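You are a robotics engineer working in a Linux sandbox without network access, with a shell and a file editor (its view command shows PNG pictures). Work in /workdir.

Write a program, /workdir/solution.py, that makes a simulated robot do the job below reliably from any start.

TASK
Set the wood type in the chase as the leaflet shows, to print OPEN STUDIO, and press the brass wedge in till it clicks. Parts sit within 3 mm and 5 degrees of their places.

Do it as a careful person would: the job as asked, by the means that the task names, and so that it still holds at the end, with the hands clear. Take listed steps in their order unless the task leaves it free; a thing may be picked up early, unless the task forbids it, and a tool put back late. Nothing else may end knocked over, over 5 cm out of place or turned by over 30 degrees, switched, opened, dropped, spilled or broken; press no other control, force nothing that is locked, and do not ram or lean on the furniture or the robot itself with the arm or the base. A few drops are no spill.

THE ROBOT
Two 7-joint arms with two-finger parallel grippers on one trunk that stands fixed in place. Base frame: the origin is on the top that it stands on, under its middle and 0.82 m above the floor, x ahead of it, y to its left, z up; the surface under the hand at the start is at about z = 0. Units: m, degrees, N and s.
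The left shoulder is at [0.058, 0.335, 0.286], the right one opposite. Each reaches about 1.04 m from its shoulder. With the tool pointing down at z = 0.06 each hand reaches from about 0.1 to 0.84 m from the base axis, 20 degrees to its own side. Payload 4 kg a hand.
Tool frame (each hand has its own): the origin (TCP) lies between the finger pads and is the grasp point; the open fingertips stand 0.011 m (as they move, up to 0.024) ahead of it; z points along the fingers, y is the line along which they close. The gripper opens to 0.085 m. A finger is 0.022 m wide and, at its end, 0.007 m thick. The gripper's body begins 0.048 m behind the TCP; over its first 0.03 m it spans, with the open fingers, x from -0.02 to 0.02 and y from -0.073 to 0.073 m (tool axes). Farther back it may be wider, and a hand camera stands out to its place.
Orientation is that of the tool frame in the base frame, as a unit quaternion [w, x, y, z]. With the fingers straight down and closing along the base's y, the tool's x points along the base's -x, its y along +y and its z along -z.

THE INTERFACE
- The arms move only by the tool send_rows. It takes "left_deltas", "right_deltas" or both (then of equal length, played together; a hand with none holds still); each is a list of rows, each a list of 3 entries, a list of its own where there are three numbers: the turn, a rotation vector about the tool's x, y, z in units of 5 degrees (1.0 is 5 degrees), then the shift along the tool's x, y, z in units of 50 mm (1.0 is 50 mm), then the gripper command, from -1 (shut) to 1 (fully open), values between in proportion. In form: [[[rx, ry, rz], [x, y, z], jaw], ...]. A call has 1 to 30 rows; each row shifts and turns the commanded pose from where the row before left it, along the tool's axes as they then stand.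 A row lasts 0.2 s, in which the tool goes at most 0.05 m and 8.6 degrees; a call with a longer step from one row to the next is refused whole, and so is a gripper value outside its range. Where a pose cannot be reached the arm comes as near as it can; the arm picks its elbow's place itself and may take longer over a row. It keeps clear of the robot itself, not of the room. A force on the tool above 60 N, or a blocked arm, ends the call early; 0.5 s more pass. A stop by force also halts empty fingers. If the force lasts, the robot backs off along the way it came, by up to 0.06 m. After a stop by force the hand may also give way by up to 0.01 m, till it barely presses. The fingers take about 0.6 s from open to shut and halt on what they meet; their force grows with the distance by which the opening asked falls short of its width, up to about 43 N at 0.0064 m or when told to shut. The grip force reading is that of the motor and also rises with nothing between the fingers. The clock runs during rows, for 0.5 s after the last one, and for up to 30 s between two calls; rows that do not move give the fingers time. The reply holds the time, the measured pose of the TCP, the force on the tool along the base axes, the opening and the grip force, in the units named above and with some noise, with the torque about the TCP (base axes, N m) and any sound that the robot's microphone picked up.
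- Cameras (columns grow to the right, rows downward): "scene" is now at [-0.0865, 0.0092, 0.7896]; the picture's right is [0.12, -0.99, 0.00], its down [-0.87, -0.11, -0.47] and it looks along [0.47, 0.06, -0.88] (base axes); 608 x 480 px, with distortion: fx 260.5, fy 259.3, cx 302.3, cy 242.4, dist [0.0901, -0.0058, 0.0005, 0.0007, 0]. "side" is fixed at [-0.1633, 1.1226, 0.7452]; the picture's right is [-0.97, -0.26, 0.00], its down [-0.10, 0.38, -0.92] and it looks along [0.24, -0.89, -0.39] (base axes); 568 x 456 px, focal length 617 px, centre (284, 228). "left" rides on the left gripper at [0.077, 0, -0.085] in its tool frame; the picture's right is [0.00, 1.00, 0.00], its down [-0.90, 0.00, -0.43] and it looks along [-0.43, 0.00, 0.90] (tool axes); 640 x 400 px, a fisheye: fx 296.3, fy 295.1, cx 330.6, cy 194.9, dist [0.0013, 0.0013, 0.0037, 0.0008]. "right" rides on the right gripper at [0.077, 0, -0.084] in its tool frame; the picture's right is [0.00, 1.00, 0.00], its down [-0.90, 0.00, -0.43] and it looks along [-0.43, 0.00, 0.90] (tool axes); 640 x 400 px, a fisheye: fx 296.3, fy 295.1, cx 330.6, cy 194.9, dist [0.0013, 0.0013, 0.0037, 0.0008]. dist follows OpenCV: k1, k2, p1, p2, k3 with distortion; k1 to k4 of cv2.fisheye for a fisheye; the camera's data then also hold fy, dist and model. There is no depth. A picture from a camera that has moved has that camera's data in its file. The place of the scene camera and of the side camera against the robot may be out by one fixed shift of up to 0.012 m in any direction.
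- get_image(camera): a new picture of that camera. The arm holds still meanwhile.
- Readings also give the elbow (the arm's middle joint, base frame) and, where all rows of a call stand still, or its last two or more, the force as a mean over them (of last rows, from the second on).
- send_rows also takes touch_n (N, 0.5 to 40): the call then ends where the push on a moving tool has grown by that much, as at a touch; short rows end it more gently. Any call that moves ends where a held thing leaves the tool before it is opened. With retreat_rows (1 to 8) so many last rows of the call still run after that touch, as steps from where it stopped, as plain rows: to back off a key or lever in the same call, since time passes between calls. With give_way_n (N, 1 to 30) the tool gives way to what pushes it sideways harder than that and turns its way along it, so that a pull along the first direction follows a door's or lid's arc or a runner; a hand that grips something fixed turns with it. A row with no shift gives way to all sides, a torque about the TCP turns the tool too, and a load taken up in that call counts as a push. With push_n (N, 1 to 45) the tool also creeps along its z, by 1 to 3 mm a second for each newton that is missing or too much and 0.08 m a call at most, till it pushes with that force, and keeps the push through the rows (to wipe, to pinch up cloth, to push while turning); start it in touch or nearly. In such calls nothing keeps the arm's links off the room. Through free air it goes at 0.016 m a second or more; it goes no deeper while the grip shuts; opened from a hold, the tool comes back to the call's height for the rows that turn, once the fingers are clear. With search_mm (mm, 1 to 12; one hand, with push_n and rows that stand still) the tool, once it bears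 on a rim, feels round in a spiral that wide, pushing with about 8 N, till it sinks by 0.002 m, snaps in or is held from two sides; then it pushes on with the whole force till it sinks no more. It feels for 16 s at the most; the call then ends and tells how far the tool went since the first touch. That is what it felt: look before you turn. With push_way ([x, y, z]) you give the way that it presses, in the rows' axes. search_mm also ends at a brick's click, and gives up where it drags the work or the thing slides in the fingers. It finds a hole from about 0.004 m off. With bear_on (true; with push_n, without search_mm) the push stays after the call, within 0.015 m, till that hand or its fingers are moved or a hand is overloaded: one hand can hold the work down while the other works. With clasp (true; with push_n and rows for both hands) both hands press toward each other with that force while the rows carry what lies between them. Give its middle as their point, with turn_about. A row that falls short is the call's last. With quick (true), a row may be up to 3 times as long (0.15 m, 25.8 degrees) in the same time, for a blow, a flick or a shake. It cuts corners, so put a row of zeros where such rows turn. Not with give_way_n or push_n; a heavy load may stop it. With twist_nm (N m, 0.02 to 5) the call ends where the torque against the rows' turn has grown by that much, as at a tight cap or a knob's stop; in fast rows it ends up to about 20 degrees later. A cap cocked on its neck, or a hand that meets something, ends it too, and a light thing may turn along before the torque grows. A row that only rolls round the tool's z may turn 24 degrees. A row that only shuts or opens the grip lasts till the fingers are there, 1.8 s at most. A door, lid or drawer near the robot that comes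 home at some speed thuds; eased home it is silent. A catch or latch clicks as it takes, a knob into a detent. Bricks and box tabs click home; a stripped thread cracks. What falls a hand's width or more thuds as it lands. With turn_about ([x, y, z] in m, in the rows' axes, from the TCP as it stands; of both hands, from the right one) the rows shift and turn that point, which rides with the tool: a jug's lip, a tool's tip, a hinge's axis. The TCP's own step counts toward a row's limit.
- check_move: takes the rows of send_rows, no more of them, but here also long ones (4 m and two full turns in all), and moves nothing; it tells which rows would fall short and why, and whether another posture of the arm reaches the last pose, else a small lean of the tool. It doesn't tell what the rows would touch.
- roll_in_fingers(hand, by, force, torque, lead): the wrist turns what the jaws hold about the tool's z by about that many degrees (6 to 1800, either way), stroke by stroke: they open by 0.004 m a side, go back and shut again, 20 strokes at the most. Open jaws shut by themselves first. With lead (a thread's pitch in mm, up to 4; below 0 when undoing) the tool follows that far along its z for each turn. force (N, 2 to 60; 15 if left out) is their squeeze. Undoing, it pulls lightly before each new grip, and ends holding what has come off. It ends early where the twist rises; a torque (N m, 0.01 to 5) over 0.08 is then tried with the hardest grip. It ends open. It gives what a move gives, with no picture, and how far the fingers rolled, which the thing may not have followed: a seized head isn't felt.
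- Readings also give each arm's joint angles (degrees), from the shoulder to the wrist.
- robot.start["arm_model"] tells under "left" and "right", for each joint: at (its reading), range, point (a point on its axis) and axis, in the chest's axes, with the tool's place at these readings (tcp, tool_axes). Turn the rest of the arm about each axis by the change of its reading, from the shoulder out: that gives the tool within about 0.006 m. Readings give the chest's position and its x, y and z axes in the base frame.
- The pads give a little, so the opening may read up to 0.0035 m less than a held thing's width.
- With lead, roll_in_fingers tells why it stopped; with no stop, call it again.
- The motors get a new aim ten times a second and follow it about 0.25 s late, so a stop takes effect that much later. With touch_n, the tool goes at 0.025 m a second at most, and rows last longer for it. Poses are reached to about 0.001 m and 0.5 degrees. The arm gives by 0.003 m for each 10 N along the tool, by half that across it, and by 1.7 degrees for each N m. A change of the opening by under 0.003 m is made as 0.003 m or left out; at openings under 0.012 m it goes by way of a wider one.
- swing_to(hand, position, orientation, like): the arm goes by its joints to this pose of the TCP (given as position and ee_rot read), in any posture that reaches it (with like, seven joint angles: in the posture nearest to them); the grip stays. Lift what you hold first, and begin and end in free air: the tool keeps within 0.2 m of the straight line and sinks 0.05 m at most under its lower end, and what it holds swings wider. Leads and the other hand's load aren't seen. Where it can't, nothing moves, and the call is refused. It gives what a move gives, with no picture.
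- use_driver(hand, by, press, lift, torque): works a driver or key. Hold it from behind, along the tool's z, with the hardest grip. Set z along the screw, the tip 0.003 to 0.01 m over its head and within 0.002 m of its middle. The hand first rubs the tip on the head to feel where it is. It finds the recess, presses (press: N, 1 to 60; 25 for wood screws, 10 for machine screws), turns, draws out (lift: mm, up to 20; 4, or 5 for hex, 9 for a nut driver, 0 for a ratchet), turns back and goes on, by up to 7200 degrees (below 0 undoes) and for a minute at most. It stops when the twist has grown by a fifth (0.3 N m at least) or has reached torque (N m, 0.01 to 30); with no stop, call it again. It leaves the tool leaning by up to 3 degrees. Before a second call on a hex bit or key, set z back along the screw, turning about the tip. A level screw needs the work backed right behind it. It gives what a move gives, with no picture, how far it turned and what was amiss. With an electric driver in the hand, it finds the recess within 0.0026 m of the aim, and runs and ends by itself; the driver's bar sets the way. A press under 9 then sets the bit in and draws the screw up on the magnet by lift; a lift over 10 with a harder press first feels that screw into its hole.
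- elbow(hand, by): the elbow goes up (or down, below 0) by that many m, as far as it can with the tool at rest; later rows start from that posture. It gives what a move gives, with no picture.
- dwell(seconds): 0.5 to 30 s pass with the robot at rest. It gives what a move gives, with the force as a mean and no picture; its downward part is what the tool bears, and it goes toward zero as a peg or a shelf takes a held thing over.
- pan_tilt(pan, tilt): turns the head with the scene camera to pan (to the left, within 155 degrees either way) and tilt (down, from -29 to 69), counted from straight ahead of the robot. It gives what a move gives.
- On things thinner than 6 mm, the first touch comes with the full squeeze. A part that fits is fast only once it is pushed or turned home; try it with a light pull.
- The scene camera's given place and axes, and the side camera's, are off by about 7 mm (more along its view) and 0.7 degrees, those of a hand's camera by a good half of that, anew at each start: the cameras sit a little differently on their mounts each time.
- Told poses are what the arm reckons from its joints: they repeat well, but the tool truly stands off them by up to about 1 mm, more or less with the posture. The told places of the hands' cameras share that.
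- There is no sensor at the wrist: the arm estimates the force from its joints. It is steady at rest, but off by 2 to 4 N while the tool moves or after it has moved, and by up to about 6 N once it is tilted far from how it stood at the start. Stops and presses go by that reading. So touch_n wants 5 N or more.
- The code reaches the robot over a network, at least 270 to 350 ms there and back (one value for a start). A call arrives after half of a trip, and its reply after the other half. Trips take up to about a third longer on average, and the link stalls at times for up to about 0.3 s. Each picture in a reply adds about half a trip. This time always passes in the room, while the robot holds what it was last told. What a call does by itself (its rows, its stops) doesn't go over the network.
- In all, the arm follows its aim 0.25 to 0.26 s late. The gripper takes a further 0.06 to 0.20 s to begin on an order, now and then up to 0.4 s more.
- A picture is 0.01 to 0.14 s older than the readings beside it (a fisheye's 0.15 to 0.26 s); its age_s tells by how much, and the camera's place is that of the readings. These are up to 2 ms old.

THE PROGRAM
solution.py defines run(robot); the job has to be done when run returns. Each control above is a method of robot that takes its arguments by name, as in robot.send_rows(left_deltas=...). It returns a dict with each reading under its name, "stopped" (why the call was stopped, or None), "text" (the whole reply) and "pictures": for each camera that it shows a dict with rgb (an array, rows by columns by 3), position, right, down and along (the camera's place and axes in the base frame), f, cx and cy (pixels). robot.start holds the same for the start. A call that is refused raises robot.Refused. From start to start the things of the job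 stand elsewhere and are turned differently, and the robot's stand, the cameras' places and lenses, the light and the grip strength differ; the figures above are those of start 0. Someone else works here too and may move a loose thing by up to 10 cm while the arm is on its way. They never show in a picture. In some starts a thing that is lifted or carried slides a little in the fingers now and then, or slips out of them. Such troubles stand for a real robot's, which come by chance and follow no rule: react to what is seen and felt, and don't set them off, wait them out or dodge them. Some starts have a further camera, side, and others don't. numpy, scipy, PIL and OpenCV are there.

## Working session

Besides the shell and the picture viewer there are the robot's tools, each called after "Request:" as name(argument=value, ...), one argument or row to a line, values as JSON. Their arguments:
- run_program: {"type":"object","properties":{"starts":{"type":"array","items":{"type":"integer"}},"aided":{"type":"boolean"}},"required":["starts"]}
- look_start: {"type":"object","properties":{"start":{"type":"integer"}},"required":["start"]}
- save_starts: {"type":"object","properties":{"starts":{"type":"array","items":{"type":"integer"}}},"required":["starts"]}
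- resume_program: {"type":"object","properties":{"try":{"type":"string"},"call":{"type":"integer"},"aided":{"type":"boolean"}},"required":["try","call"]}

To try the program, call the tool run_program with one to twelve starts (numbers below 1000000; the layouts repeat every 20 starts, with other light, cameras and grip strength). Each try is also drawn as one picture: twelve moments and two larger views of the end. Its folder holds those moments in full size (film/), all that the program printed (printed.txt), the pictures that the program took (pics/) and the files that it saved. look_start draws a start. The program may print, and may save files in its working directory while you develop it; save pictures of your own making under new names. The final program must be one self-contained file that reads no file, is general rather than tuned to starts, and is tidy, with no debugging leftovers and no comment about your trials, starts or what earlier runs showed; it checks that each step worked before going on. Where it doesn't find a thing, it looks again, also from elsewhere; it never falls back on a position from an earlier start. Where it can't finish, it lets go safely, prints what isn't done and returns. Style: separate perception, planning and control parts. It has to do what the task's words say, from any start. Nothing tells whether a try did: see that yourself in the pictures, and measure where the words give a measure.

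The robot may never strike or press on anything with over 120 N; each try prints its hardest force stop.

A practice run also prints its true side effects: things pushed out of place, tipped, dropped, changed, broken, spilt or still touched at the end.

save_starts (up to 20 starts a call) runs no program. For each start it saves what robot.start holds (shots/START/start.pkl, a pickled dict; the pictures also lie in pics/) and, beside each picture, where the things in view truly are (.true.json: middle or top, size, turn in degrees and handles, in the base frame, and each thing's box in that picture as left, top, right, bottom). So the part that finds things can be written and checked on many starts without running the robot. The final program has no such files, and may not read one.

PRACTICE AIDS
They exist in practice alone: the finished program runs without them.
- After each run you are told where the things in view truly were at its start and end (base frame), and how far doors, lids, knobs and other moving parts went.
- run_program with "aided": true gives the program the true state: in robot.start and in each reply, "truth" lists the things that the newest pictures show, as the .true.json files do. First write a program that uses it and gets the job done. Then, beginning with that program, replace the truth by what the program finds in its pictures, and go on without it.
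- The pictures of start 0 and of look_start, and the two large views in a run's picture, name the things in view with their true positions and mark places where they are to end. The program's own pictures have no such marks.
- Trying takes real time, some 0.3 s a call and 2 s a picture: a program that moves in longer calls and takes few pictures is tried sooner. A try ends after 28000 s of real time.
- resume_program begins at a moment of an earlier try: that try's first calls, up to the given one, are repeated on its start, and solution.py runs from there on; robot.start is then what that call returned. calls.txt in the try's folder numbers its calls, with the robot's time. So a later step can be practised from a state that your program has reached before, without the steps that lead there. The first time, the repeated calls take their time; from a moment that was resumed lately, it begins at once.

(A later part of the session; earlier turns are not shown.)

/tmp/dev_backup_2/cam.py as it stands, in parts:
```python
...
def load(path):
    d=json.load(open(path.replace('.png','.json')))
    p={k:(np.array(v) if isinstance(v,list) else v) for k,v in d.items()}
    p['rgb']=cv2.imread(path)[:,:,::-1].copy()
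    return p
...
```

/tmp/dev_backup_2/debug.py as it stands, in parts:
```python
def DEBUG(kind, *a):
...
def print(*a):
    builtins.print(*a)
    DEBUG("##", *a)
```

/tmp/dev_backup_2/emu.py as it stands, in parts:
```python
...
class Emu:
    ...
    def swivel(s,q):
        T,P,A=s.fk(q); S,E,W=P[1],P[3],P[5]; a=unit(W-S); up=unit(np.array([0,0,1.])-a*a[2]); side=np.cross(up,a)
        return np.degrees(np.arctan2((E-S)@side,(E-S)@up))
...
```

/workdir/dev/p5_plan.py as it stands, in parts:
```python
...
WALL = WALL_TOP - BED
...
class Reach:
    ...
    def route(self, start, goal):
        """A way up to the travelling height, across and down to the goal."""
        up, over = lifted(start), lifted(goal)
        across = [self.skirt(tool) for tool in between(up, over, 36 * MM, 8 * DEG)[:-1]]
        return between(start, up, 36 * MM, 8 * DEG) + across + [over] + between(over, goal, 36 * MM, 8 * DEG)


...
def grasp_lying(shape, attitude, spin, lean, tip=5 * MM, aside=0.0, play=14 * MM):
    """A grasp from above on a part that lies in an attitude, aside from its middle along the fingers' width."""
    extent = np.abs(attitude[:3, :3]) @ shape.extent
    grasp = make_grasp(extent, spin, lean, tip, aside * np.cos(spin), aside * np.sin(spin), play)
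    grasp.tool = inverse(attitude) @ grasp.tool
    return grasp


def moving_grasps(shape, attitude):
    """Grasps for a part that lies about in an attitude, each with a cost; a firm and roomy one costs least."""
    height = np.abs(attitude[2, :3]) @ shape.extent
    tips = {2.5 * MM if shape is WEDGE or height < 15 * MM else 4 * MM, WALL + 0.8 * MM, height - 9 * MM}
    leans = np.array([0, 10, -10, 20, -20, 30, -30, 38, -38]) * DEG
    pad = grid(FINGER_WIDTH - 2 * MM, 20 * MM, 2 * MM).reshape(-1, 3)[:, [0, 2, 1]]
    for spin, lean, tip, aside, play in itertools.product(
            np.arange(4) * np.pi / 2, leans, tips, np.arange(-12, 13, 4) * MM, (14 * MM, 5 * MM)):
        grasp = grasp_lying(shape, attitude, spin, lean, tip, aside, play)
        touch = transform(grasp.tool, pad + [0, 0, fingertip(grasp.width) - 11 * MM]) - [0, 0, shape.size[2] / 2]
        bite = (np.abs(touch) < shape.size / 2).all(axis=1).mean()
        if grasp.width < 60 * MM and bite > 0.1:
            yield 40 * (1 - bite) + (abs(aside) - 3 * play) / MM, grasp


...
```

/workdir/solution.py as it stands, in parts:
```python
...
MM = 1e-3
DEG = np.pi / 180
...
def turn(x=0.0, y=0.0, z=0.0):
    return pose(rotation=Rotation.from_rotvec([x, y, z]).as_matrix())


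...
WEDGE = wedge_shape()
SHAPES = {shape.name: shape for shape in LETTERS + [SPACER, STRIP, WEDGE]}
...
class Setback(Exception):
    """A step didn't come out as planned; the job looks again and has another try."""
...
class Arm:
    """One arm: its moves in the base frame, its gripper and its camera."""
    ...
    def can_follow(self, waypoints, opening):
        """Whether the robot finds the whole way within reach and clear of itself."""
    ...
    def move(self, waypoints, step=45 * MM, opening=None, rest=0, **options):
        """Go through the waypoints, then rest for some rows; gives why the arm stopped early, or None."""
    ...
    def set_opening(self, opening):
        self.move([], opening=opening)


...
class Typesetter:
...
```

```bash
cd /workdir/dev; python3 - <<'EOF'
def sub(f,a,b,n=1):
    s=open(f).read(); assert s.count(a)>=1,(f,a); open(f,'w').write(s.replace(a,b) if n==0 else s.replace(a,b,n))
sub('p5_plan.py','''    for spin, lean, tip, aside, play in itertools.product(
            np.arange(4) * np.pi / 2, leans, tips, np.arange(-12, 13, 4) * MM, (14 * MM, 5 * MM)):''','''    spins = [quarter * np.pi / 2 for quarter in range(4) if extent[1 - quarter % 2] < 60 * MM]
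    for spin, lean, tip, aside, play in itertools.product(
            spins, leans, tips, np.arange(-12, 13, 4) * MM, (14 * MM, 5 * MM)):''')
sub('p5_plan.py','''    height = np.abs(attitude[2, :3]) @ shape.extent
    tips = {2.5 * MM if shape is WEDGE or height < 15 * MM else 4 * MM, WALL + 0.8 * MM, height - 9 * MM}''','''    extent = np.abs(attitude[:3, :3]) @ shape.extent
    tips = {2.5 * MM if shape is WEDGE or extent[2] < 15 * MM else 4 * MM, WALL + 0.8 * MM, extent[2] - 9 * MM}''')
sub('p5_plan.py','if grasp.width < 60 * MM and bite > 0.1:','if bite > 0.1:')
EOF
cat > e8.py <<'EOF'


# ---- development harness: injected drops
_job, _rng, _left = [None], [None], [5]
_init, _travel = Typesetter.__init__, Arm.travel
def init(self, robot):
    _init(self, robot); _job[0] = self
    _rng[0] = np.random.default_rng(int(robot.start["pictures"]["scene"]["rgb"].astype(int).sum()))
def travel(self, goal, opening=None):
    job, rng = _job[0], _rng[0]
    if job.load and not job.load.part.fallen and _left[0] and rng.random() < DROP_P and job.load.part.shape.name in DROP_NAMES:
        _left[0] -= 1
        way = self.reach.route(self.aim, goal)
        at = way[int(len(way) * rng.uniform(0.1, 0.999))]
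        lean = rng.choice([0, 0, 20, 40, 50]) * DEG
        if not self.can_follow([at, at @ turn(y=lean)], 0) or job.load.part.shape.size[0] > 0.06: lean = 0
        _travel(self, at @ turn(y=lean))
        self.move([], opening=job.load.grasp.width + 0.008, rest=3)
        self.set_opening(0.0)
        DEBUG("## INJECT", job.load.part.shape.name, round(lean / DEG))
        raise Setback("injected drop")
    return _travel(self, goal, opening)
Typesetter.__init__, Arm.travel = init, travel
DROP_P, DROP_NAMES = 0.4, list(SHAPES)
EOF
cat p[0-9]_*.py debug.py e8.py > ../solution.py; python3 -c "import sys; sys.dont_write_bytecode=True; sys.path.insert(0,'/workdir'); import solution"
```

```text
(no output)
```

Request:
run_program(
  starts=[29,104,112],
  aided=true,
)

```text
start 29: the program ran to its end; ended at 2632 s after 1686 calls; force stops 0; side effects: none; picture: runs/017_start29/film.png
truly, at the start (base frame, m): type chase middle [0.252, 0.097, 0.034], turned -92.0 degrees; letter o block middle [0.259, 0.317, 0.038], turned -92.0 degrees; letter p block middle [0.336, 0.444, 0.038], turned -92.0 degrees; letter e block middle [0.185, 0.254, 0.038], turned -92.0 degrees; letter n block middle [0.261, 0.382, 0.038], turned -92.0 degrees; letter s block middle [0.192, 0.449, 0.038], turned -92.0 degrees; letter t block middle [0.329, 0.249, 0.038], turned -92.0 degrees; letter u block middle [0.333, 0.379, 0.038], turned -92.0 degrees; letter d block middle [0.189, 0.384, 0.038], turned -92.0 degrees; letter i block middle [0.257, 0.252, 0.038], turned -92.0 degrees; letter o block middle [0.187, 0.319, 0.038], turned -92.0 degrees; end spacer middle [0.316, -0.08, 0.036], turned -92.0 degrees; spacing strip middle [0.238, -0.163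, 0.036], turned -92.0 degrees; locking wedge middle [0.173, -0.161, 0.037], turned -92.0 degrees; washing beaker middle [0.556, 0.665, 0.11], turned -90.0 degrees; brush washer start button middle [0.473, 0.627, 0.028], slid to -0.0 (shut 0.0, open 0.004)
truly, at the end (base frame, m): type chase middle [0.252, 0.096, 0.034], turned -92.0 degrees; letter o block middle [0.289, 0.027, 0.042], turned -92.0 degrees; letter p block middle [0.29, 0.057, 0.042], turned -92.0 degrees; letter e block middle [0.291, 0.087, 0.042], turned -92.0 degrees; letter n block middle [0.292, 0.117, 0.042], turned -92.0 degrees; letter s block middle [0.233, 0.029, 0.042], turned -92.0 degrees; letter t block middle [0.234, 0.059, 0.042], turned -92.0 degrees; letter u block middle [0.234, 0.089, 0.042], turned -92.0 degrees; letter d block middle [0.235, 0.119, 0.042], turned -92.0 degrees; letter i block middle [0.232, 0.142, 0.042], turned -92.0 degrees; letter o block middle [0.236, 0.164, 0.042], turned -92.0 degrees; end spacer middle [0.293, 0.155, 0.04], turned -92.0 degrees; spacing strip middle [0.263, 0.096, 0.04], turned -92.0 degrees; locking wedge middle [0.18, -0.163, 0.037], turned -92.0 degrees; paint tube middle [0.188, 0.592, 0.011], turned 91.0 degrees; paint tube middle [0.236, 0.592, 0.011], turned 91.0 degrees
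truly, parts that move: brush washer start button slides from 0 (shut) to 4 (open) mm: -0 at the start, -0 to -0 on the way, -0 at the end; hair dryer power switch turns from 0 (shut) to 50 (open) degrees: -0 at the start, -0 to -0 on the way, -0 at the end
lies tilted by 165 degrees
moving P to a better place
another try: P is not where it was put
P lies tilted by 179 degrees
moving P to a better place
P lies tilted by 87 degrees
moving P to a better place
another try: injected drop
P has slipped out of the fingers
P is set
another try: injected drop
E has slipped out of the fingers
another try: the right arm stopped on its way: it fell short
E is set
moving N to a better place
another try: injected drop
N has slipped out of the fingers
N lies tilted by 116 degrees
moving N to a better place
N is set
moving spacer to a better place
another try: the right arm stopped on its way: stopped in row 5 (right hand): the held thing left the tool; the commanded pose is now the measured one
spacer has slipped out of the fingers
another try: the right arm stopped on its way: it fell short
spacer lies tilted by 3 degrees
moving spacer to a better place
moving spacer to a better place
another try: spacer slipped in the fingers
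spacer has slipped out of the fingers
spacer is set
strip is set
moving S to a better place
S is set
T is set
U is set
moving D to a better place
another try: D is not where it was
moving D to a better place
another try: the left arm stopped on its way: stopped in row 1 (left hand): the held thing left the tool; the commanded pose is now the measured one
D has slipped out of the fingers
moving D to a better place
D is set
I is set
moving O to a better place
O is set
E is no longer in its place
D is no longer in its place
E is set
D is set
P is no longer in its place
P is set
I is no longer in its place
I is set
another try: wedge met something on its way into the chase
S is no longer in its place
T is no longer in its place
S is set
T is set
another try: wedge met something on its way into the chase
I is no longer in its place
another try: the right arm stopped on its way: it fell short
another try: the right arm stopped on its way: it fell short
another try: the right arm stopped on its way: it fell short
another try: the right arm stopped on its way: it fell short
another try: the right arm stopped on its way: it fell short
another try: the right arm stopped on its way: it fell short
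another try: the right arm stopped on its way: it fell short
another try: the right arm stopped on its way: it fell short
another try: the right arm stopped on its way: it fell short
another try: the right arm stopped on its way: it fell short
not done, because I would not go into its place; still to be set: I, wedge

start 104: the program ran to its end; ended at 1266 s after 826 calls; force stops 0; side effects: none; picture: runs/017_start104/film.png
truly, at the start (base frame, m): type chase middle [0.273, 0.004, 0.034], turned -89.0 degrees; letter o block middle [0.268, 0.224, 0.038], turned -89.0 degrees; letter p block middle [0.337, 0.356, 0.038], turned -89.0 degrees; letter e block middle [0.198, 0.157, 0.038], turned -89.0 degrees; letter n block middle [0.267, 0.289, 0.038], turned -89.0 degrees; letter s block middle [0.193, 0.352, 0.038], turned -89.0 degrees; letter t block middle [0.342, 0.161, 0.038], turned -89.0 degrees; letter u block middle [0.339, 0.291, 0.038], turned -89.0 degrees; letter d block middle [0.195, 0.287, 0.038], turned -89.0 degrees; letter i block middle [0.27, 0.159, 0.038], turned -89.0 degrees; letter o block middle [0.196, 0.222, 0.038], turned -89.0 degrees; end spacer middle [0.347, -0.169, 0.036], turned -89.0 degrees; spacing strip middle [0.274, -0.256, 0.036], turned -89.0 degrees; locking wedge middle [0.209, -0.257, 0.037], turned -89.0 degrees; letter l block middle [0.34, 0.226, 0.038], turned -89.0 degrees; filbert brush middle [0.648, 0.253, 0.144], turned 126.0 degrees
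truly, at the end (base frame, m): type chase middle [0.273, 0.004, 0.034], turned -89.0 degrees; letter o block middle [0.314, -0.063, 0.042], turned 91.0 degrees; letter p block middle [0.313, -0.033, 0.042], turned -89.0 degrees; letter e block middle [0.313, -0.003, 0.042], turned -89.0 degrees; letter n block middle [0.312, 0.027, 0.042], turned -89.0 degrees; letter s block middle [0.258, -0.065, 0.042], turned -89.0 degrees; letter t block middle [0.257, -0.035, 0.042], turned -89.0 degrees; letter u block middle [0.257, -0.005, 0.042], turned -89.0 degrees; letter d block middle [0.256, 0.025, 0.042], turned -89.0 degrees; letter i block middle [0.255, 0.047, 0.042], turned -89.0 degrees; letter o block middle [0.255, 0.07, 0.042], turned -89.0 degrees; end spacer middle [0.311, 0.064, 0.04], turned -89.0 degrees; spacing strip middle [0.284, 0.004, 0.04], turned -89.0 degrees; locking wedge middle [0.225, 0.002, 0.042], turned -89.0 degrees; paint tube middle [0.238, 0.492, 0.011], turned 91.0 degrees; paint tube middle [0.286, 0.492, 0.011], turned 91.0 degrees
another try: injected drop
O has slipped out of the fingers
O lies tilted by 89 degrees
moving O to a better place
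O is set
P is set
E is set
N is set
spacer is set
strip is set
S is set
another try: injected drop
T has slipped out of the fingers
T is set
U is set
D is set
another try: injected drop
I has slipped out of the fingers
I is set
another try: injected drop
O has slipped out of the fingers
O lies tilted by 178 degrees
moving O to a better place
O lies tilted by 88 degrees
moving O to a better place
another try: O is not where it was
another try: O is not where it was
O is set
OPEN STUDIO is set and the wedge has clicked home

start 112: the program ran to its end; ended at 103 s after 55 calls; force stops 0; side effects: none; picture: runs/017_start112/film.png
truly, at the start (base frame, m): type chase middle [0.3, 0.088, 0.034], turned -87.0 degrees; letter o block middle [0.289, 0.308, 0.038], turned -87.0 degrees; letter p block middle [0.354, 0.441, 0.038], turned -87.0 degrees; letter e block middle [0.22, 0.239, 0.038], turned -87.0 degrees; letter n block middle [0.285, 0.373, 0.038], turned -87.0 degrees; letter s block middle [0.21, 0.434, 0.038], turned -87.0 degrees; letter t block middle [0.364, 0.247, 0.038], turned -87.0 degrees; letter u block middle [0.357, 0.377, 0.038], turned -87.0 degrees; letter d block middle [0.213, 0.369, 0.038], turned -87.0 degrees; letter i block middle [0.292, 0.243, 0.038], turned -87.0 degrees; letter o block middle [0.217, 0.304, 0.038], turned -87.0 degrees; end spacer middle [0.379, -0.083, 0.036], turned -87.0 degrees; spacing strip middle [0.308, -0.172, 0.036], turned -87.0 degrees; locking wedge middle [0.243, -0.175, 0.037], turned -87.0 degrees; medium bottle pump middle [0.66, 0.485, 0.163], slid to -0.0 (shut 0.0, open 0.014); type setting leaflet middle [0.53, -0.08, 0.143], turned -93.0 degrees
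truly, at the end (base frame, m): type chase middle [0.3, 0.088, 0.034], turned -87.0 degrees; letter o block middle [0.289, 0.308, 0.038], turned -87.0 degrees; letter p block middle [0.354, 0.441, 0.038], turned -87.0 degrees; letter e block middle [0.22, 0.239, 0.038], turned -87.0 degrees; letter n block middle [0.285, 0.373, 0.038], turned -87.0 degrees; letter s block middle [0.21, 0.434, 0.038], turned -87.0 degrees; letter t block middle [0.364, 0.247, 0.038], turned -87.0 degrees; letter u block middle [0.357, 0.377, 0.038], turned -87.0 degrees; letter d block middle [0.213, 0.369, 0.038], turned -87.0 degrees; letter i block middle [0.292, 0.243, 0.038], turned -87.0 degrees; letter o block middle [0.217, 0.304, 0.038], turned -87.0 degrees; end spacer middle [0.379, -0.083, 0.036], turned -87.0 degrees; spacing strip middle [0.308, -0.172, 0.036], turned -87.0 degrees; locking wedge middle [0.243, -0.175, 0.037], turned -87.0 degrees; paint tube middle [0.238, 0.592, 0.011], turned 91.0 degrees; tube cap middle [0.238, 0.521, 0.021], turned 91.0 degrees
truly, parts that move: medium bottle pump slides from 0 (shut) to 14 (open) mm: -0 at the start, -0 to -0 on the way, -0 at the end
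not done, because the right arm stopped on its way: it fell short; still to be set: O, P, E, N, spacer, strip, S, T, U, D, I, O, wedge
```

```bash
cd /workdir/dev; tail -8 ../runs/017_start112/debug.txt | cut -c1-260; echo; grep -B4 'it fell short' ../runs/017_start29/debug.txt | grep -v '^hit\|^refit' | cut -c1-230 | head -40
```

```text
move 89.0 l [255.8, 425.9, 213.2] e[0.1, -0.1, 0.0] F[0.9, 0.2, 0.1] w85.2 elbow 0.044   J[-92, 50, -118, 129, 44, 82, 45] E[0.04, 0.65, 0.56]
move 90.3 l [237.8, 491.0, 209.4] e[0.6, 0.3, 0.6] F[-0.5, -1.3, 0.4] w85.2    J[-100, 58, -118, 127, 48, 90, 55] E[-0.02, 0.68, 0.51]
move 91.7 l [237.7, 490.8, 209.2] e[0.5, 0.1, 0.4] F[-0.4, -0.1, -0.5] w85.2 elbow 0.043   J[-105, 51, -114, 127, 46, 82, 63] E[-0.04, 0.64, 0.56]
move 93.5 l [200.5, 619.9, 200.3] e[0.5, -0.1, 0.3] F[1.3, -0.1, 0.8] w85.2    J[-115, 63, -109, 116, 57, 93, 84] E[-0.11, 0.66, 0.48]
check right every row is in reach
move 98.5 r [302.9, 59.5, 174.0] e[3.1, 0.0, 4.0] F[-0.4, -0.3, 0.5] w85.2    J[33, 34, -38, 95, 24, 60, 10] E[0.26, -0.21, 0.64]
## not done, because the right arm stopped on its way: it fell short; still to be set: O, P, E, N, spacer, strip, S, T, U, D, I, O, wedge
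move 103.1 r [302.0, -560.4, 248.1] e[2.0, -0.4, -1.9] F[-1.6, -0.1, 0.6] w85.2    J[-52, 8, -9, 109, 1, 63, 132] E[0.09, -0.38, 0.7]

box 3 [274.  142.7  41. ] 0.69
move 1071.2 r [287.6, 146.1, 171.9] e[2.0, 4.9, 76.9] F[0.9, 0.7, -0.6] w80.0    J[106, 64, 91, 83, 120, -90, -154] E[-0.03, 0.04, 0.47]
## another try: the right arm stopped on its way: it fell short
--
check right every row is in reach
move 1353.6 r [276.6, 196.8, 229.6] e[0.7, 0.1, -0.4] F[-0.5, 1.5, -1.1] w85.3    J[93, 47, 57, 66, 142, -85, -133] E[0.05, -0.02, 0.57]
check right every row is in reach
move 1357.6 r [288.8, 187.9, 210.4] e[-0.7, -0.1, 0.4] F[-0.8, 0.2, 1.1] w85.3    J[96, 76, 114, 69, 96, -117, -175] E[0.03, 0.08, 0.38]
## another try: the right arm stopped on its way: it fell short
--
move 2403.8 l [204.5, 552.7, 191.9] e[-2.1, 0.0, -0.6] F[-0.9, 1.0, -0.4] w85.3   {'stops so far': 1} J[-112, 61, -114, 125, 53, 90, 70] E[-0.09, 0.66, 0.49]
move 2405.3 l [204.6, 552.4, 192.1] e[-2.0, -0.3, -0.4] F[-1.6, 1.3, -0.5] w85.3 elbow 0.048  {'stops so far': 1} J[-116, 53, -108, 126, 50, 82, 77] E[-0.1, 0.62, 0.54]
move 2406.7 l [197.6, 619.9, 199.7] e[-2.4, -0.1, -0.3] F[-0.6, 2.4, -0.2] w85.3   {'stops so far': 1} J[-118, 58, -105, 116, 55, 88, 88] E[-0.12, 0.64, 0.52]
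move 2411.8 r [262.0, -77.7, 149.7] e[16.9, -223.7, 54.7] F[-0.3, -0.7, -1.8] w80.0   {'stops so far': 1} J[98, 88, 134, 127, 117, -117, -55] E[0.01, 0.09, 0.29]
## another try: the right arm stopped on its way: it fell short
--
move 2418.4 r [261.3, -50.6, 213.4] e[16.2, -196.6, 118.4] F[-0.7, 0.0, -1.0] w80.0   {'stops so far': 1} J[102, 73, 126, 114, 122, -112, -65] E[-0.01, 0.07, 0.4]
## another try: the right arm stopped on its way: it fell short
--
move 2424.8 r [261.1, -34.7, 219.7] e[15.3, -181.6, 124.7] F[0.3, 0.8, 0.3] w80.0   {'stops so far': 1} J[102, 73, 125, 111, 121, -114, -68] E[-0.01, 0.07, 0.41]
## another try: the right arm stopped on its way: it fell short
--
move 2432.0 r [261.5, -20.7, 220.1] e[16.0, -167.5, 125.1] F[-0.7, 0.6, -1.1] w80.0   {'stops so far': 1} J[101, 75, 126, 109, 119, -117, -70] E[-0.0, 0.07, 0.39]
## another try: the right arm stopped on its way: it fell short
--
move 2484.0 l [212.6, 484.9, 184.0] e[-0.4, -0.3, -0.9] F[0.1, 0.6, 0.3] w85.3   {'stops so far': 1} J[-104, 60, -118, 133, 49, 87, 54] E[-0.04, 0.68, 0.5]
move 2485.5 l [212.7, 484.6, 184.1] e[-0.3, -0.6, -0.8] F[-0.8, 0.7, 0.2] w85.3 elbow 0.048  {'stops so far': 1} J[-109, 52, -113, 133, 47, 78, 62] E[-0.06, 0.63, 0.55]
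move 2487.3 l [199.2, 620.5, 198.9] e[-0.8, 0.5, -1.1] F[-0.9, 1.6, -0.7] w85.3   {'stops so far': 1} J[-116, 62, -109, 116, 57, 92, 85] E[-0.11, 0.65, 0.49]
move 2491.8 r [261.2, -85.0, 152.5] e[16.5, -231.2, 57.5] F[0.2, -0.3, 0.4] w80.0   {'stops so far': 1} J[98, 87, 134, 128, 118, -116, -53] E[0.01, 0.09, 0.3]
## another try: the right arm stopped on its way: it fell short
--
move 2498.2 r [260.5, -57.3, 213.4] e[15.8, -203.5, 118.4] F[-0.8, -1.0, -0.5] w80.0   {'stops so far': 1} J[102, 72, 126, 115, 123, -112, -65] E[-0.01, 0.07, 0.41]
## another try: the right arm stopped on its way: it fell short
--
move 2504.8 r [259.4, -32.9, 214.3] e[14.7, -179.1, 119.3] F[-0.7, -0.8, -1.0] w80.0   {'stops so far': 1} J[101, 76, 128, 112, 120, -117, -66] E[-0.0, 0.08, 0.38]
## another try: the right arm stopped on its way: it fell short
--
move 2555.8 l [212.6, 485.4, 184.7] e[-0.4, 0.0, -0.3] F[-0.5, -0.4, -0.4] w85.3   {'stops so far': 1} J[-104, 59, -118, 133, 49, 87, 54] E[-0.04, 0.68, 0.51]
move 2557.3 l [212.9, 484.9, 185.3] e[-0.1, -0.5, 0.3] F[-1.5, 1.3, 0.0] w85.3 elbow 0.047  {'stops so far': 1} J[-109, 51, -113, 133, 47, 79, 62] E[-0.06, 0.63, 0.55]
move 2559.2 l [199.0, 620.5, 200.0] e[-1.0, 0.5, 0.0] F[-0.1, -0.3, 0.3] w85.3   {'stops so far': 1} J[-116, 62, -108, 116, 57, 92, 84] E[-0.11, 0.66, 0.49]
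```

```bash
cd /workdir/dev; grep '^##\|^box\|^relief\|^plan' ../runs/017_start29/debug.txt | cut -c1-130 | head -90; grep -c leant ../runs/017_*/debug.txt
```

```text
## INJECT O 50
## another try: injected drop
## O has slipped out of the fingers
box 3 [256.4 312.1  37.6] 0.74
## O is set
## another try: P is not where it was
plan left 0.7077063060275135 [ 0. -0.] [-0.  0.] 0 [249. -49.  26.]
## moving P to a better place
## INJECT P 40
## another try: injected drop
## P has slipped out of the fingers
box 3 [270.8 108.3  42.4] 0.73
relief [(2, -511), (2, -514), (178, 0), (178, 0)]
box 4 [271.3 108.1  42.4] 0.71
relief [(2, -719), (2, -718), (178, 0), (178, 0)]
## P lies tilted by 178 degrees
plan left 19.520267873337648 [-36.  -0.] [52. -0.] 90 [256. 237.  41.]
## moving P to a better place
## another try: P met something on the board
box 3 [255.7 236.6  34.9] 0.52
relief [(85, -1), (85, 21), (95, 66), (95, 103)]
box 4 [255.1 237.3  29.4] 0.5
relief [(86, 0), (86, -2), (94, -41), (94, -149)]
## P lies tilted by 86 degrees
plan left 7.851122656134237 [-4.  5.] [-0.  0.] 90 [249. -45.  41.]
## moving P to a better place
box 4 [249.1 -36.6  27.2] 0.59
relief [(24, -306), (24, 26), (156, 0), (156, 0)]
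## P lies tilted by 24 degrees
plan left 7.940450113243084 [-14.   1.] [10.  0.] 0 [249. -49.  26.]
## moving P to a better place
box 4 [248.4 -51.3  27.4] 0.63
relief [(85, -280), (85, -221), (95, 12), (95, 2)]
## P lies tilted by 95 degrees
plan left 6.340787979826113 [5. 4.] [-0.  0.] 90 [174. -43.  41.]
## moving P to a better place
box 4 [172.7 -28.7  26.5] 0.54
relief [(85, -205), (85, -222), (95, -22), (95, -52)]
## P lies tilted by 95 degrees
plan left 4.286883121805695 [ 5. -2.] [-0.  0.] 90 [249. -45.  41.]
## moving P to a better place
box 4 [251.6 -27.5  28.8] 0.54
relief [(15, -426), (15, -558), (165, 1), (165, 1)]
## P lies tilted by 165 degrees
plan left 15.070797032460696 [-24.  -3.] [52. -0.] 90 [256. 237.  41.]
## moving P to a better place
box 4 [258.3 224.9  32.3] 0.44
## another try: P is not where it was put
box 3 [271.9 109.4  42.8] 0.73
relief [(2, -482), (2, -459), (178, 0), (178, 0)]
box 4 [271.6 109.1  42.7] 0.72
relief [(1, -718), (1, -710), (179, 0), (179, 0)]
## P lies tilted by 179 degrees
plan left 23.62661444275248 [-37.   0.] [52. -0.] 90 [258. 297.  46.]
## moving P to a better place
box 4 [258.1 286.   47.1] 0.64
relief [(87, 194), (87, -218), (93, -40), (93, -11)]
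## P lies tilted by 87 degrees
plan left 18.768042611537528 [-35.  -1.] [52. -0.] 0 [230. -48.  26.]
plan right 31.219306588887775 [-35.  -1.] [52. -0.] 0 [230. -48.  26.]
plan left 18.768042611537528 [-35.  -1.] [52. -0.] 0 [258. 301.  26.]
## moving P to a better place
box 4 [258.4 299.5  36.9] 0.61
## INJECT P 40
## another try: injected drop
## P has slipped out of the fingers
box 3 [274.8 106.9  39.8] 0.73
## P is set
## INJECT E 0
## another try: injected drop
## E has slipped out of the fingers
box 3 [274.  142.7  41. ] 0.69
## another try: the right arm stopped on its way: it fell short
## E is set
plan right 5.112114255753659 [10. -0.] [10.  0.] 0 [249. -49.  26.]
## moving N to a better place
## INJECT N 0
## another try: injected drop
## N has slipped out of the fingers
box 3 [273.1 171.1  48.9] 0.68
relief [(28, 376), (28, 376), (152, -4), (152, -4)]
box 4 [272.7 175.8  44.8] 0.55
relief [(64, -174), (64, -174), (116, 78), (116, 78)]
## N lies tilted by 116 degrees
plan left 6.616002582591709 [4. 4.] [30.  0.] 90 [249. -22.  41.]
## moving N to a better place
box 4 [247.9 -36.7  36.8] 0.6
## N is set
plan right 0.1262879987326215 [-0. -0.] [-0.  0.] 0 [182. 243.  26.]
## moving spacer to a better place
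../runs/017_start104/debug.txt:0
../runs/017_start112/debug.txt:0
../runs/017_start29/debug.txt:0
```

```bash
cd /workdir/dev; D=../runs/017_start29/debug.txt; sed -n '/^mount left/,/^mount right/p' $D | grep '^hit' | grep -v 'r0.00' | sort -k13 | awk '{print $2,$3,$4,$NF}' | tr '\n' ';' | cut -c1-900; echo; sed -n '/^mount left/,/^mount right/p' $D | grep '^hit I' ; grep -n "stops so far" $D | head -1 | cut -c1-330; python3 - <<'EOF'
import re,sys,glob
sys.path.insert(0,'/workdir/dev')
from emu import *
st=pickle.load(open(sorted(glob.glob('/workdir/shots/*/start.pkl'))[0],'rb')); e=Emu(st,'right')
for run in ['017_start29','017_start104','015_start22','015_start26']:
    rows=[]
    for l in open(f'/workdir/runs/{run}/debug.txt'):
        m=re.match(r'move ([\d.]+) r (\[.*?\]).* J(\[.*?\])',l)
        if m: q=np.array(json.loads(m.group(3))); rows.append((float(m.group(1)),json.loads(m.group(2)),q,e.swivel(q*DEG)))
    print(run); last=-99
    for t,p,q,s in rows:
        if t-last>(60 if '29' in run else 150) and t<1400: print(int(t),np.round(p).astype(int)[:2],q,round(s),end=' | '); last=t
    print()
EOF
```

```text
D [187.4 318.0 r1.26;D [187.5 317.9 r1.31;D [189.0 383.1 r1.28;D [189.1 383.2 r1.46;D [259.7 316.1 r1.30;D [259.7 316.2 r1.27;D [330.3 259.2 r0.89;E [185.8 253.0 r1.45;I [188.9 373.0 r1.01;I [196.6 363.4 r0.98;I [258.0 250.9 r1.26;I [258.1 260.8 r0.84;I [261.0 370.7 r1.01;I [262.6 436.9 r1.12;I [330.3 304.0 r1.04;L [332.0 314.1 r1.43;L [339.5 321.5 r1.15;L [343.9 318.3 r0.95;N [261.5 381.0 r1.42;O [187.5 318.0 r1.43;O [189.1 383.1 r1.35;O [259.6 316.1 r1.42;P [335.7 444.3 r1.47;R [263.5 446.6 r1.44;S [190.9 448.9 r1.45;T [321.4 249.3 r1.14;T [330.0 249.0 r1.48;T [334.1 389.3 r1.15;T [341.5 389.3 r1.03;U [322.1 259.4 r1.00;U [330.4 259.2 r1.07;U [333.9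 379.2 r1.46;U [341.3 379.1 r1.19;

hit I [258.0 250.9 26.0] yaw 88.69 tilt 0.0 s1.00 ncc0.87 r1.26
hit I [262.6 436.9 26.1] yaw 88.85 tilt 0.0 s1.00 ncc0.62 r1.12
hit I [258.1 260.8 26.0] yaw 88.69 tilt 0.0 s0.52 ncc0.61 r0.84
hit I [196.6 363.4 26.0] yaw 88.45 tilt 0.0 s0.90 ncc0.57 r0.98
hit I [188.9 373.0 26.0] yaw 88.92 tilt 0.0 s0.90 ncc0.54 r1.01
hit I [330.3 304.0 26.0] yaw 88.80 tilt 0.0 s0.83 ncc0.54 r1.04
hit I [316.9 318.0 26.0] yaw -1.10 tilt 0.0 s0.71 ncc0.53 r0.00
hit I [273.8 249.6 26.0] yaw 81.65 tilt 0.0 s0.38 ncc0.51 r0.00
hit I [261.0 370.7 26.0] yaw 88.97 tilt 0.0 s0.73 ncc0.50 r1.01
1909:move 2033.9 r [230.9, 148.4, 91.2] e[-0.8, -4.2, 7.2] F[-0.4, -0.5, -0.5] w80.0  stopped in row 1 (right hand): the arm was blocked (arm near the robot's body); the commanded pose is now the  {'stops so far': 1} J[107, 48, 53, 96, 144, -52, -137] E[-0.03, -0.02, 0.56]
017_start29
6 [ 300 -561] [ 76 -48  74 111  46  87 168] -66 | 104 [253  65] [ 38  31 -38  99  22  57   6] -21 | 166 [255 313] [ 61  69 -38  45  37  75 -38] -37 | 857 [ 300 -560] [-102   42  -98  108   42   82   84] -57 | 979 [257 300] [ 63  62 -28  47  25  76 -85] -26 | 1040 [184 253] [ 101   56   51   70  137  -72 -143] 41 | 1102 [260 378] [  86   70   45   43  132  -70 -148] 41 | 1163 [ 298 -559] [ 21  18  83 112 161 -67 -21] 25 | 1314 [316 -81] [ 95  54  87 122 121 -70 -72] 60 | 1377 [ 301 -561] [ 21  20  84 112 159 -68 -19] 27 | 
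017_start104
100 [273 -28] [ 25  23 -40 112  19  52  16] -17 | 350 [195 158] [ -78  -49 -127   90  -42   63   52] 39 | 547 [194 352] [ -92  -71 -125   32  -51   90   28] 53 | 698 [253  26] [ -77  -44 -124  117  -47   38   72] 36 | 
015_start22
94 [284  52] [ 38  31 -33  98  19  57  13] -18 | 246 [272 364] [ 61  68 -33  45  30  63   8] -32 | 396 [251  11] [ 33  40 -40 115  40  39  -6] -26 | 563 [199 362] [ 73  71 -33  25  30  87   5] -34 | 
015_start26
95 [294 -34] [ 22  25 -41 110  20  52  18] -18 | 248 [283 283] [ 56  62 -40  50  36  77   5] -36 | 400 [259 -38] [ 30  35 -36 122  36  34   1] -21 | 551 [290  64] [ 46  40 -30 108  45  41 -12] -20 | 
```

```bash
cd /workdir/dev; D=../runs/017_start29/debug.txt; awk '$1=="move" && $2>975 && $2<1042' $D | grep ' r ' | sed 's/e\[.*\] w/w/' | cut -c1-150; echo; grep -n '^hit I\|^refit I\|^## \|^mount' $D | sed -n '10,40p' | cut -c1-110; ls ../runs/017_start29/pics | wc -l
```

```text
move 979.7 r [257.4, 300.2, 105.8] w63.9    J[63, 62, -28, 47, 25, 76, -85] E[0.23, -0.0, 0.49]
move 981.9 r [255.9, 300.7, 79.8] w53.9    J[63, 63, -29, 49, 27, 73, -87] E[0.24, 0.0, 0.48]
move 984.1 r [257.0, 301.4, 54.2] w53.9 {'touch_n': 7}   J[63, 65, -28, 50, 27, 70, -87] E[0.24, 0.01, 0.47]
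move 985.9 r [257.0, 301.3, 54.4] w40.0    J[63, 65, -28, 50, 27, 70, -87] E[0.24, 0.01, 0.47]
move 987.6 r [256.6, 300.7, 106.3] w40.0    J[63, 62, -28, 47, 25, 76, -86] E[0.23, -0.0, 0.49]
move 992.0 r [271.1, 82.4, 105.4] w40.0    J[83, 36, 45, 138, 60, -50, -38] E[0.1, -0.08, 0.62]
move 993.6 r [271.1, 82.4, 105.2] w48.0    J[83, 36, 44, 138, 60, -49, -38] E[0.1, -0.08, 0.62]
move 995.5 r [271.0, 82.4, 105.1] w0.0    J[83, 36, 44, 138, 60, -49, -38] E[0.1, -0.08, 0.62]
move 996.8 r [271.1, 82.3, 127.1] w0.0    J[83, 31, 44, 138, 65, -44, -42] E[0.09, -0.11, 0.64]
move 1000.4 r [257.7, 88.5, 210.0] w85.3    J[98, 33, 53, 93, 152, -69, -64] E[0.04, -0.1, 0.64]
move 1004.0 r [271.4, 97.5, 229.6] w85.3    J[103, 40, 69, 88, 142, -78, -120] E[0.01, -0.06, 0.61]
move 1007.9 r [284.5, 88.2, 210.1] w85.3    J[105, 49, 83, 91, 131, -84, -174] E[-0.01, -0.02, 0.56]
move 1021.5 r [285.5, 105.6, 95.1] w80.3    J[106, 48, 58, 102, 144, -46, -129] E[-0.02, -0.03, 0.56]
move 1023.4 r [285.7, 105.4, 79.9] w80.0    J[106, 49, 56, 103, 142, -44, -129] E[-0.02, -0.02, 0.56]
move 1025.3 r [285.3, 105.6, 60.0] w80.3 {'touch_n': 7}   J[105, 51, 54, 103, 140, -42, -128] E[-0.02, -0.01, 0.55]
move 1027.5 r [306.2, 104.3, 60.0] w80.3 {'touch_n': 7}   J[102, 51, 54, 102, 140, -42, -125] E[0.0, -0.0, 0.55]
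move 1029.4 r [303.1, 104.9, 95.3] w80.3    J[104, 48, 58, 101, 143, -46, -127] E[-0.01, -0.02, 0.56]
move 1033.0 r [185.7, 253.0, 104.4] w64.5    J[101, 56, 50, 70, 138, -72, -143] E[0.0, 0.02, 0.51]
move 1035.2 r [184.4, 253.7, 79.4] w54.2    J[101, 58, 50, 71, 136, -70, -142] E[-0.0, 0.02, 0.5]
move 1037.2 r [183.9, 254.1, 53.6] w54.2 {'touch_n': 7}   J[100, 60, 49, 72, 135, -67, -142] E[0.0, 0.03, 0.49]
move 1039.2 r [183.9, 254.2, 53.7] w40.0    J[100, 60, 49, 72, 135, -67, -142] E[0.0, 0.03, 0.49]
move 1040.9 r [183.5, 253.4, 105.4] w40.0    J[101, 56, 51, 70, 137, -72, -143] E[0.0, 0.02, 0.51]

91:hit I [261.0 370.7 26.0] yaw 88.97 tilt 0.0 s0.73 ncc0.50 r1.01
106:mount right [3.3, -0.3, 2.6, -0.2, 0.2, 0.1] [251.4 96.4 26.0] yaw -92.34 tilt 0.0 s0.91
128:## INJECT O 50
129:## another try: injected drop
131:## O has slipped out of the fingers
142:refit I [-157.6 0.2 -4.1] yaw 0.48 tilt 0.0 s0.46
191:## O is set
195:## another try: P is not where it was
210:hit I [314.4 400.3 26.0] yaw 79.96 tilt 0.0 s0.50 ncc0.53 r0.80
212:hit I [262.1 390.2 26.0] yaw 88.90 tilt 0.0 s0.76 ncc0.53 r0.93
213:hit I [263.2 435.1 26.0] yaw 88.83 tilt 0.0 s0.90 ncc0.51 r0.00
220:## moving P to a better place
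253:## INJECT P 40
254:## another try: injected drop
256:## P has slipped out of the fingers
305:## P lies tilted by 178 degrees
308:## moving P to a better place
327:## another try: P met something on the board
367:refit I [-151.7 0.4 -4.1] yaw 0.46 tilt 0.0 s0.48
368:refit I [-264.3 -65.4 -4.1] yaw 0.74 tilt 0.0 s0.00
392:refit I [-154.2 0.4 -4.0] yaw 0.98 tilt 0.0 s0.00
393:refit I [-264.3 -65.4 -4.1] yaw 0.74 tilt 0.0 s0.00
396:## P lies tilted by 86 degrees
399:## moving P to a better place
430:## P lies tilted by 24 degrees
433:## moving P to a better place
460:## P lies tilted by 95 degrees
463:## moving P to a better place
493:## P lies tilted by 95 degrees
496:## moving P to a better place
525:## P lies tilted by 165 degrees
452
```

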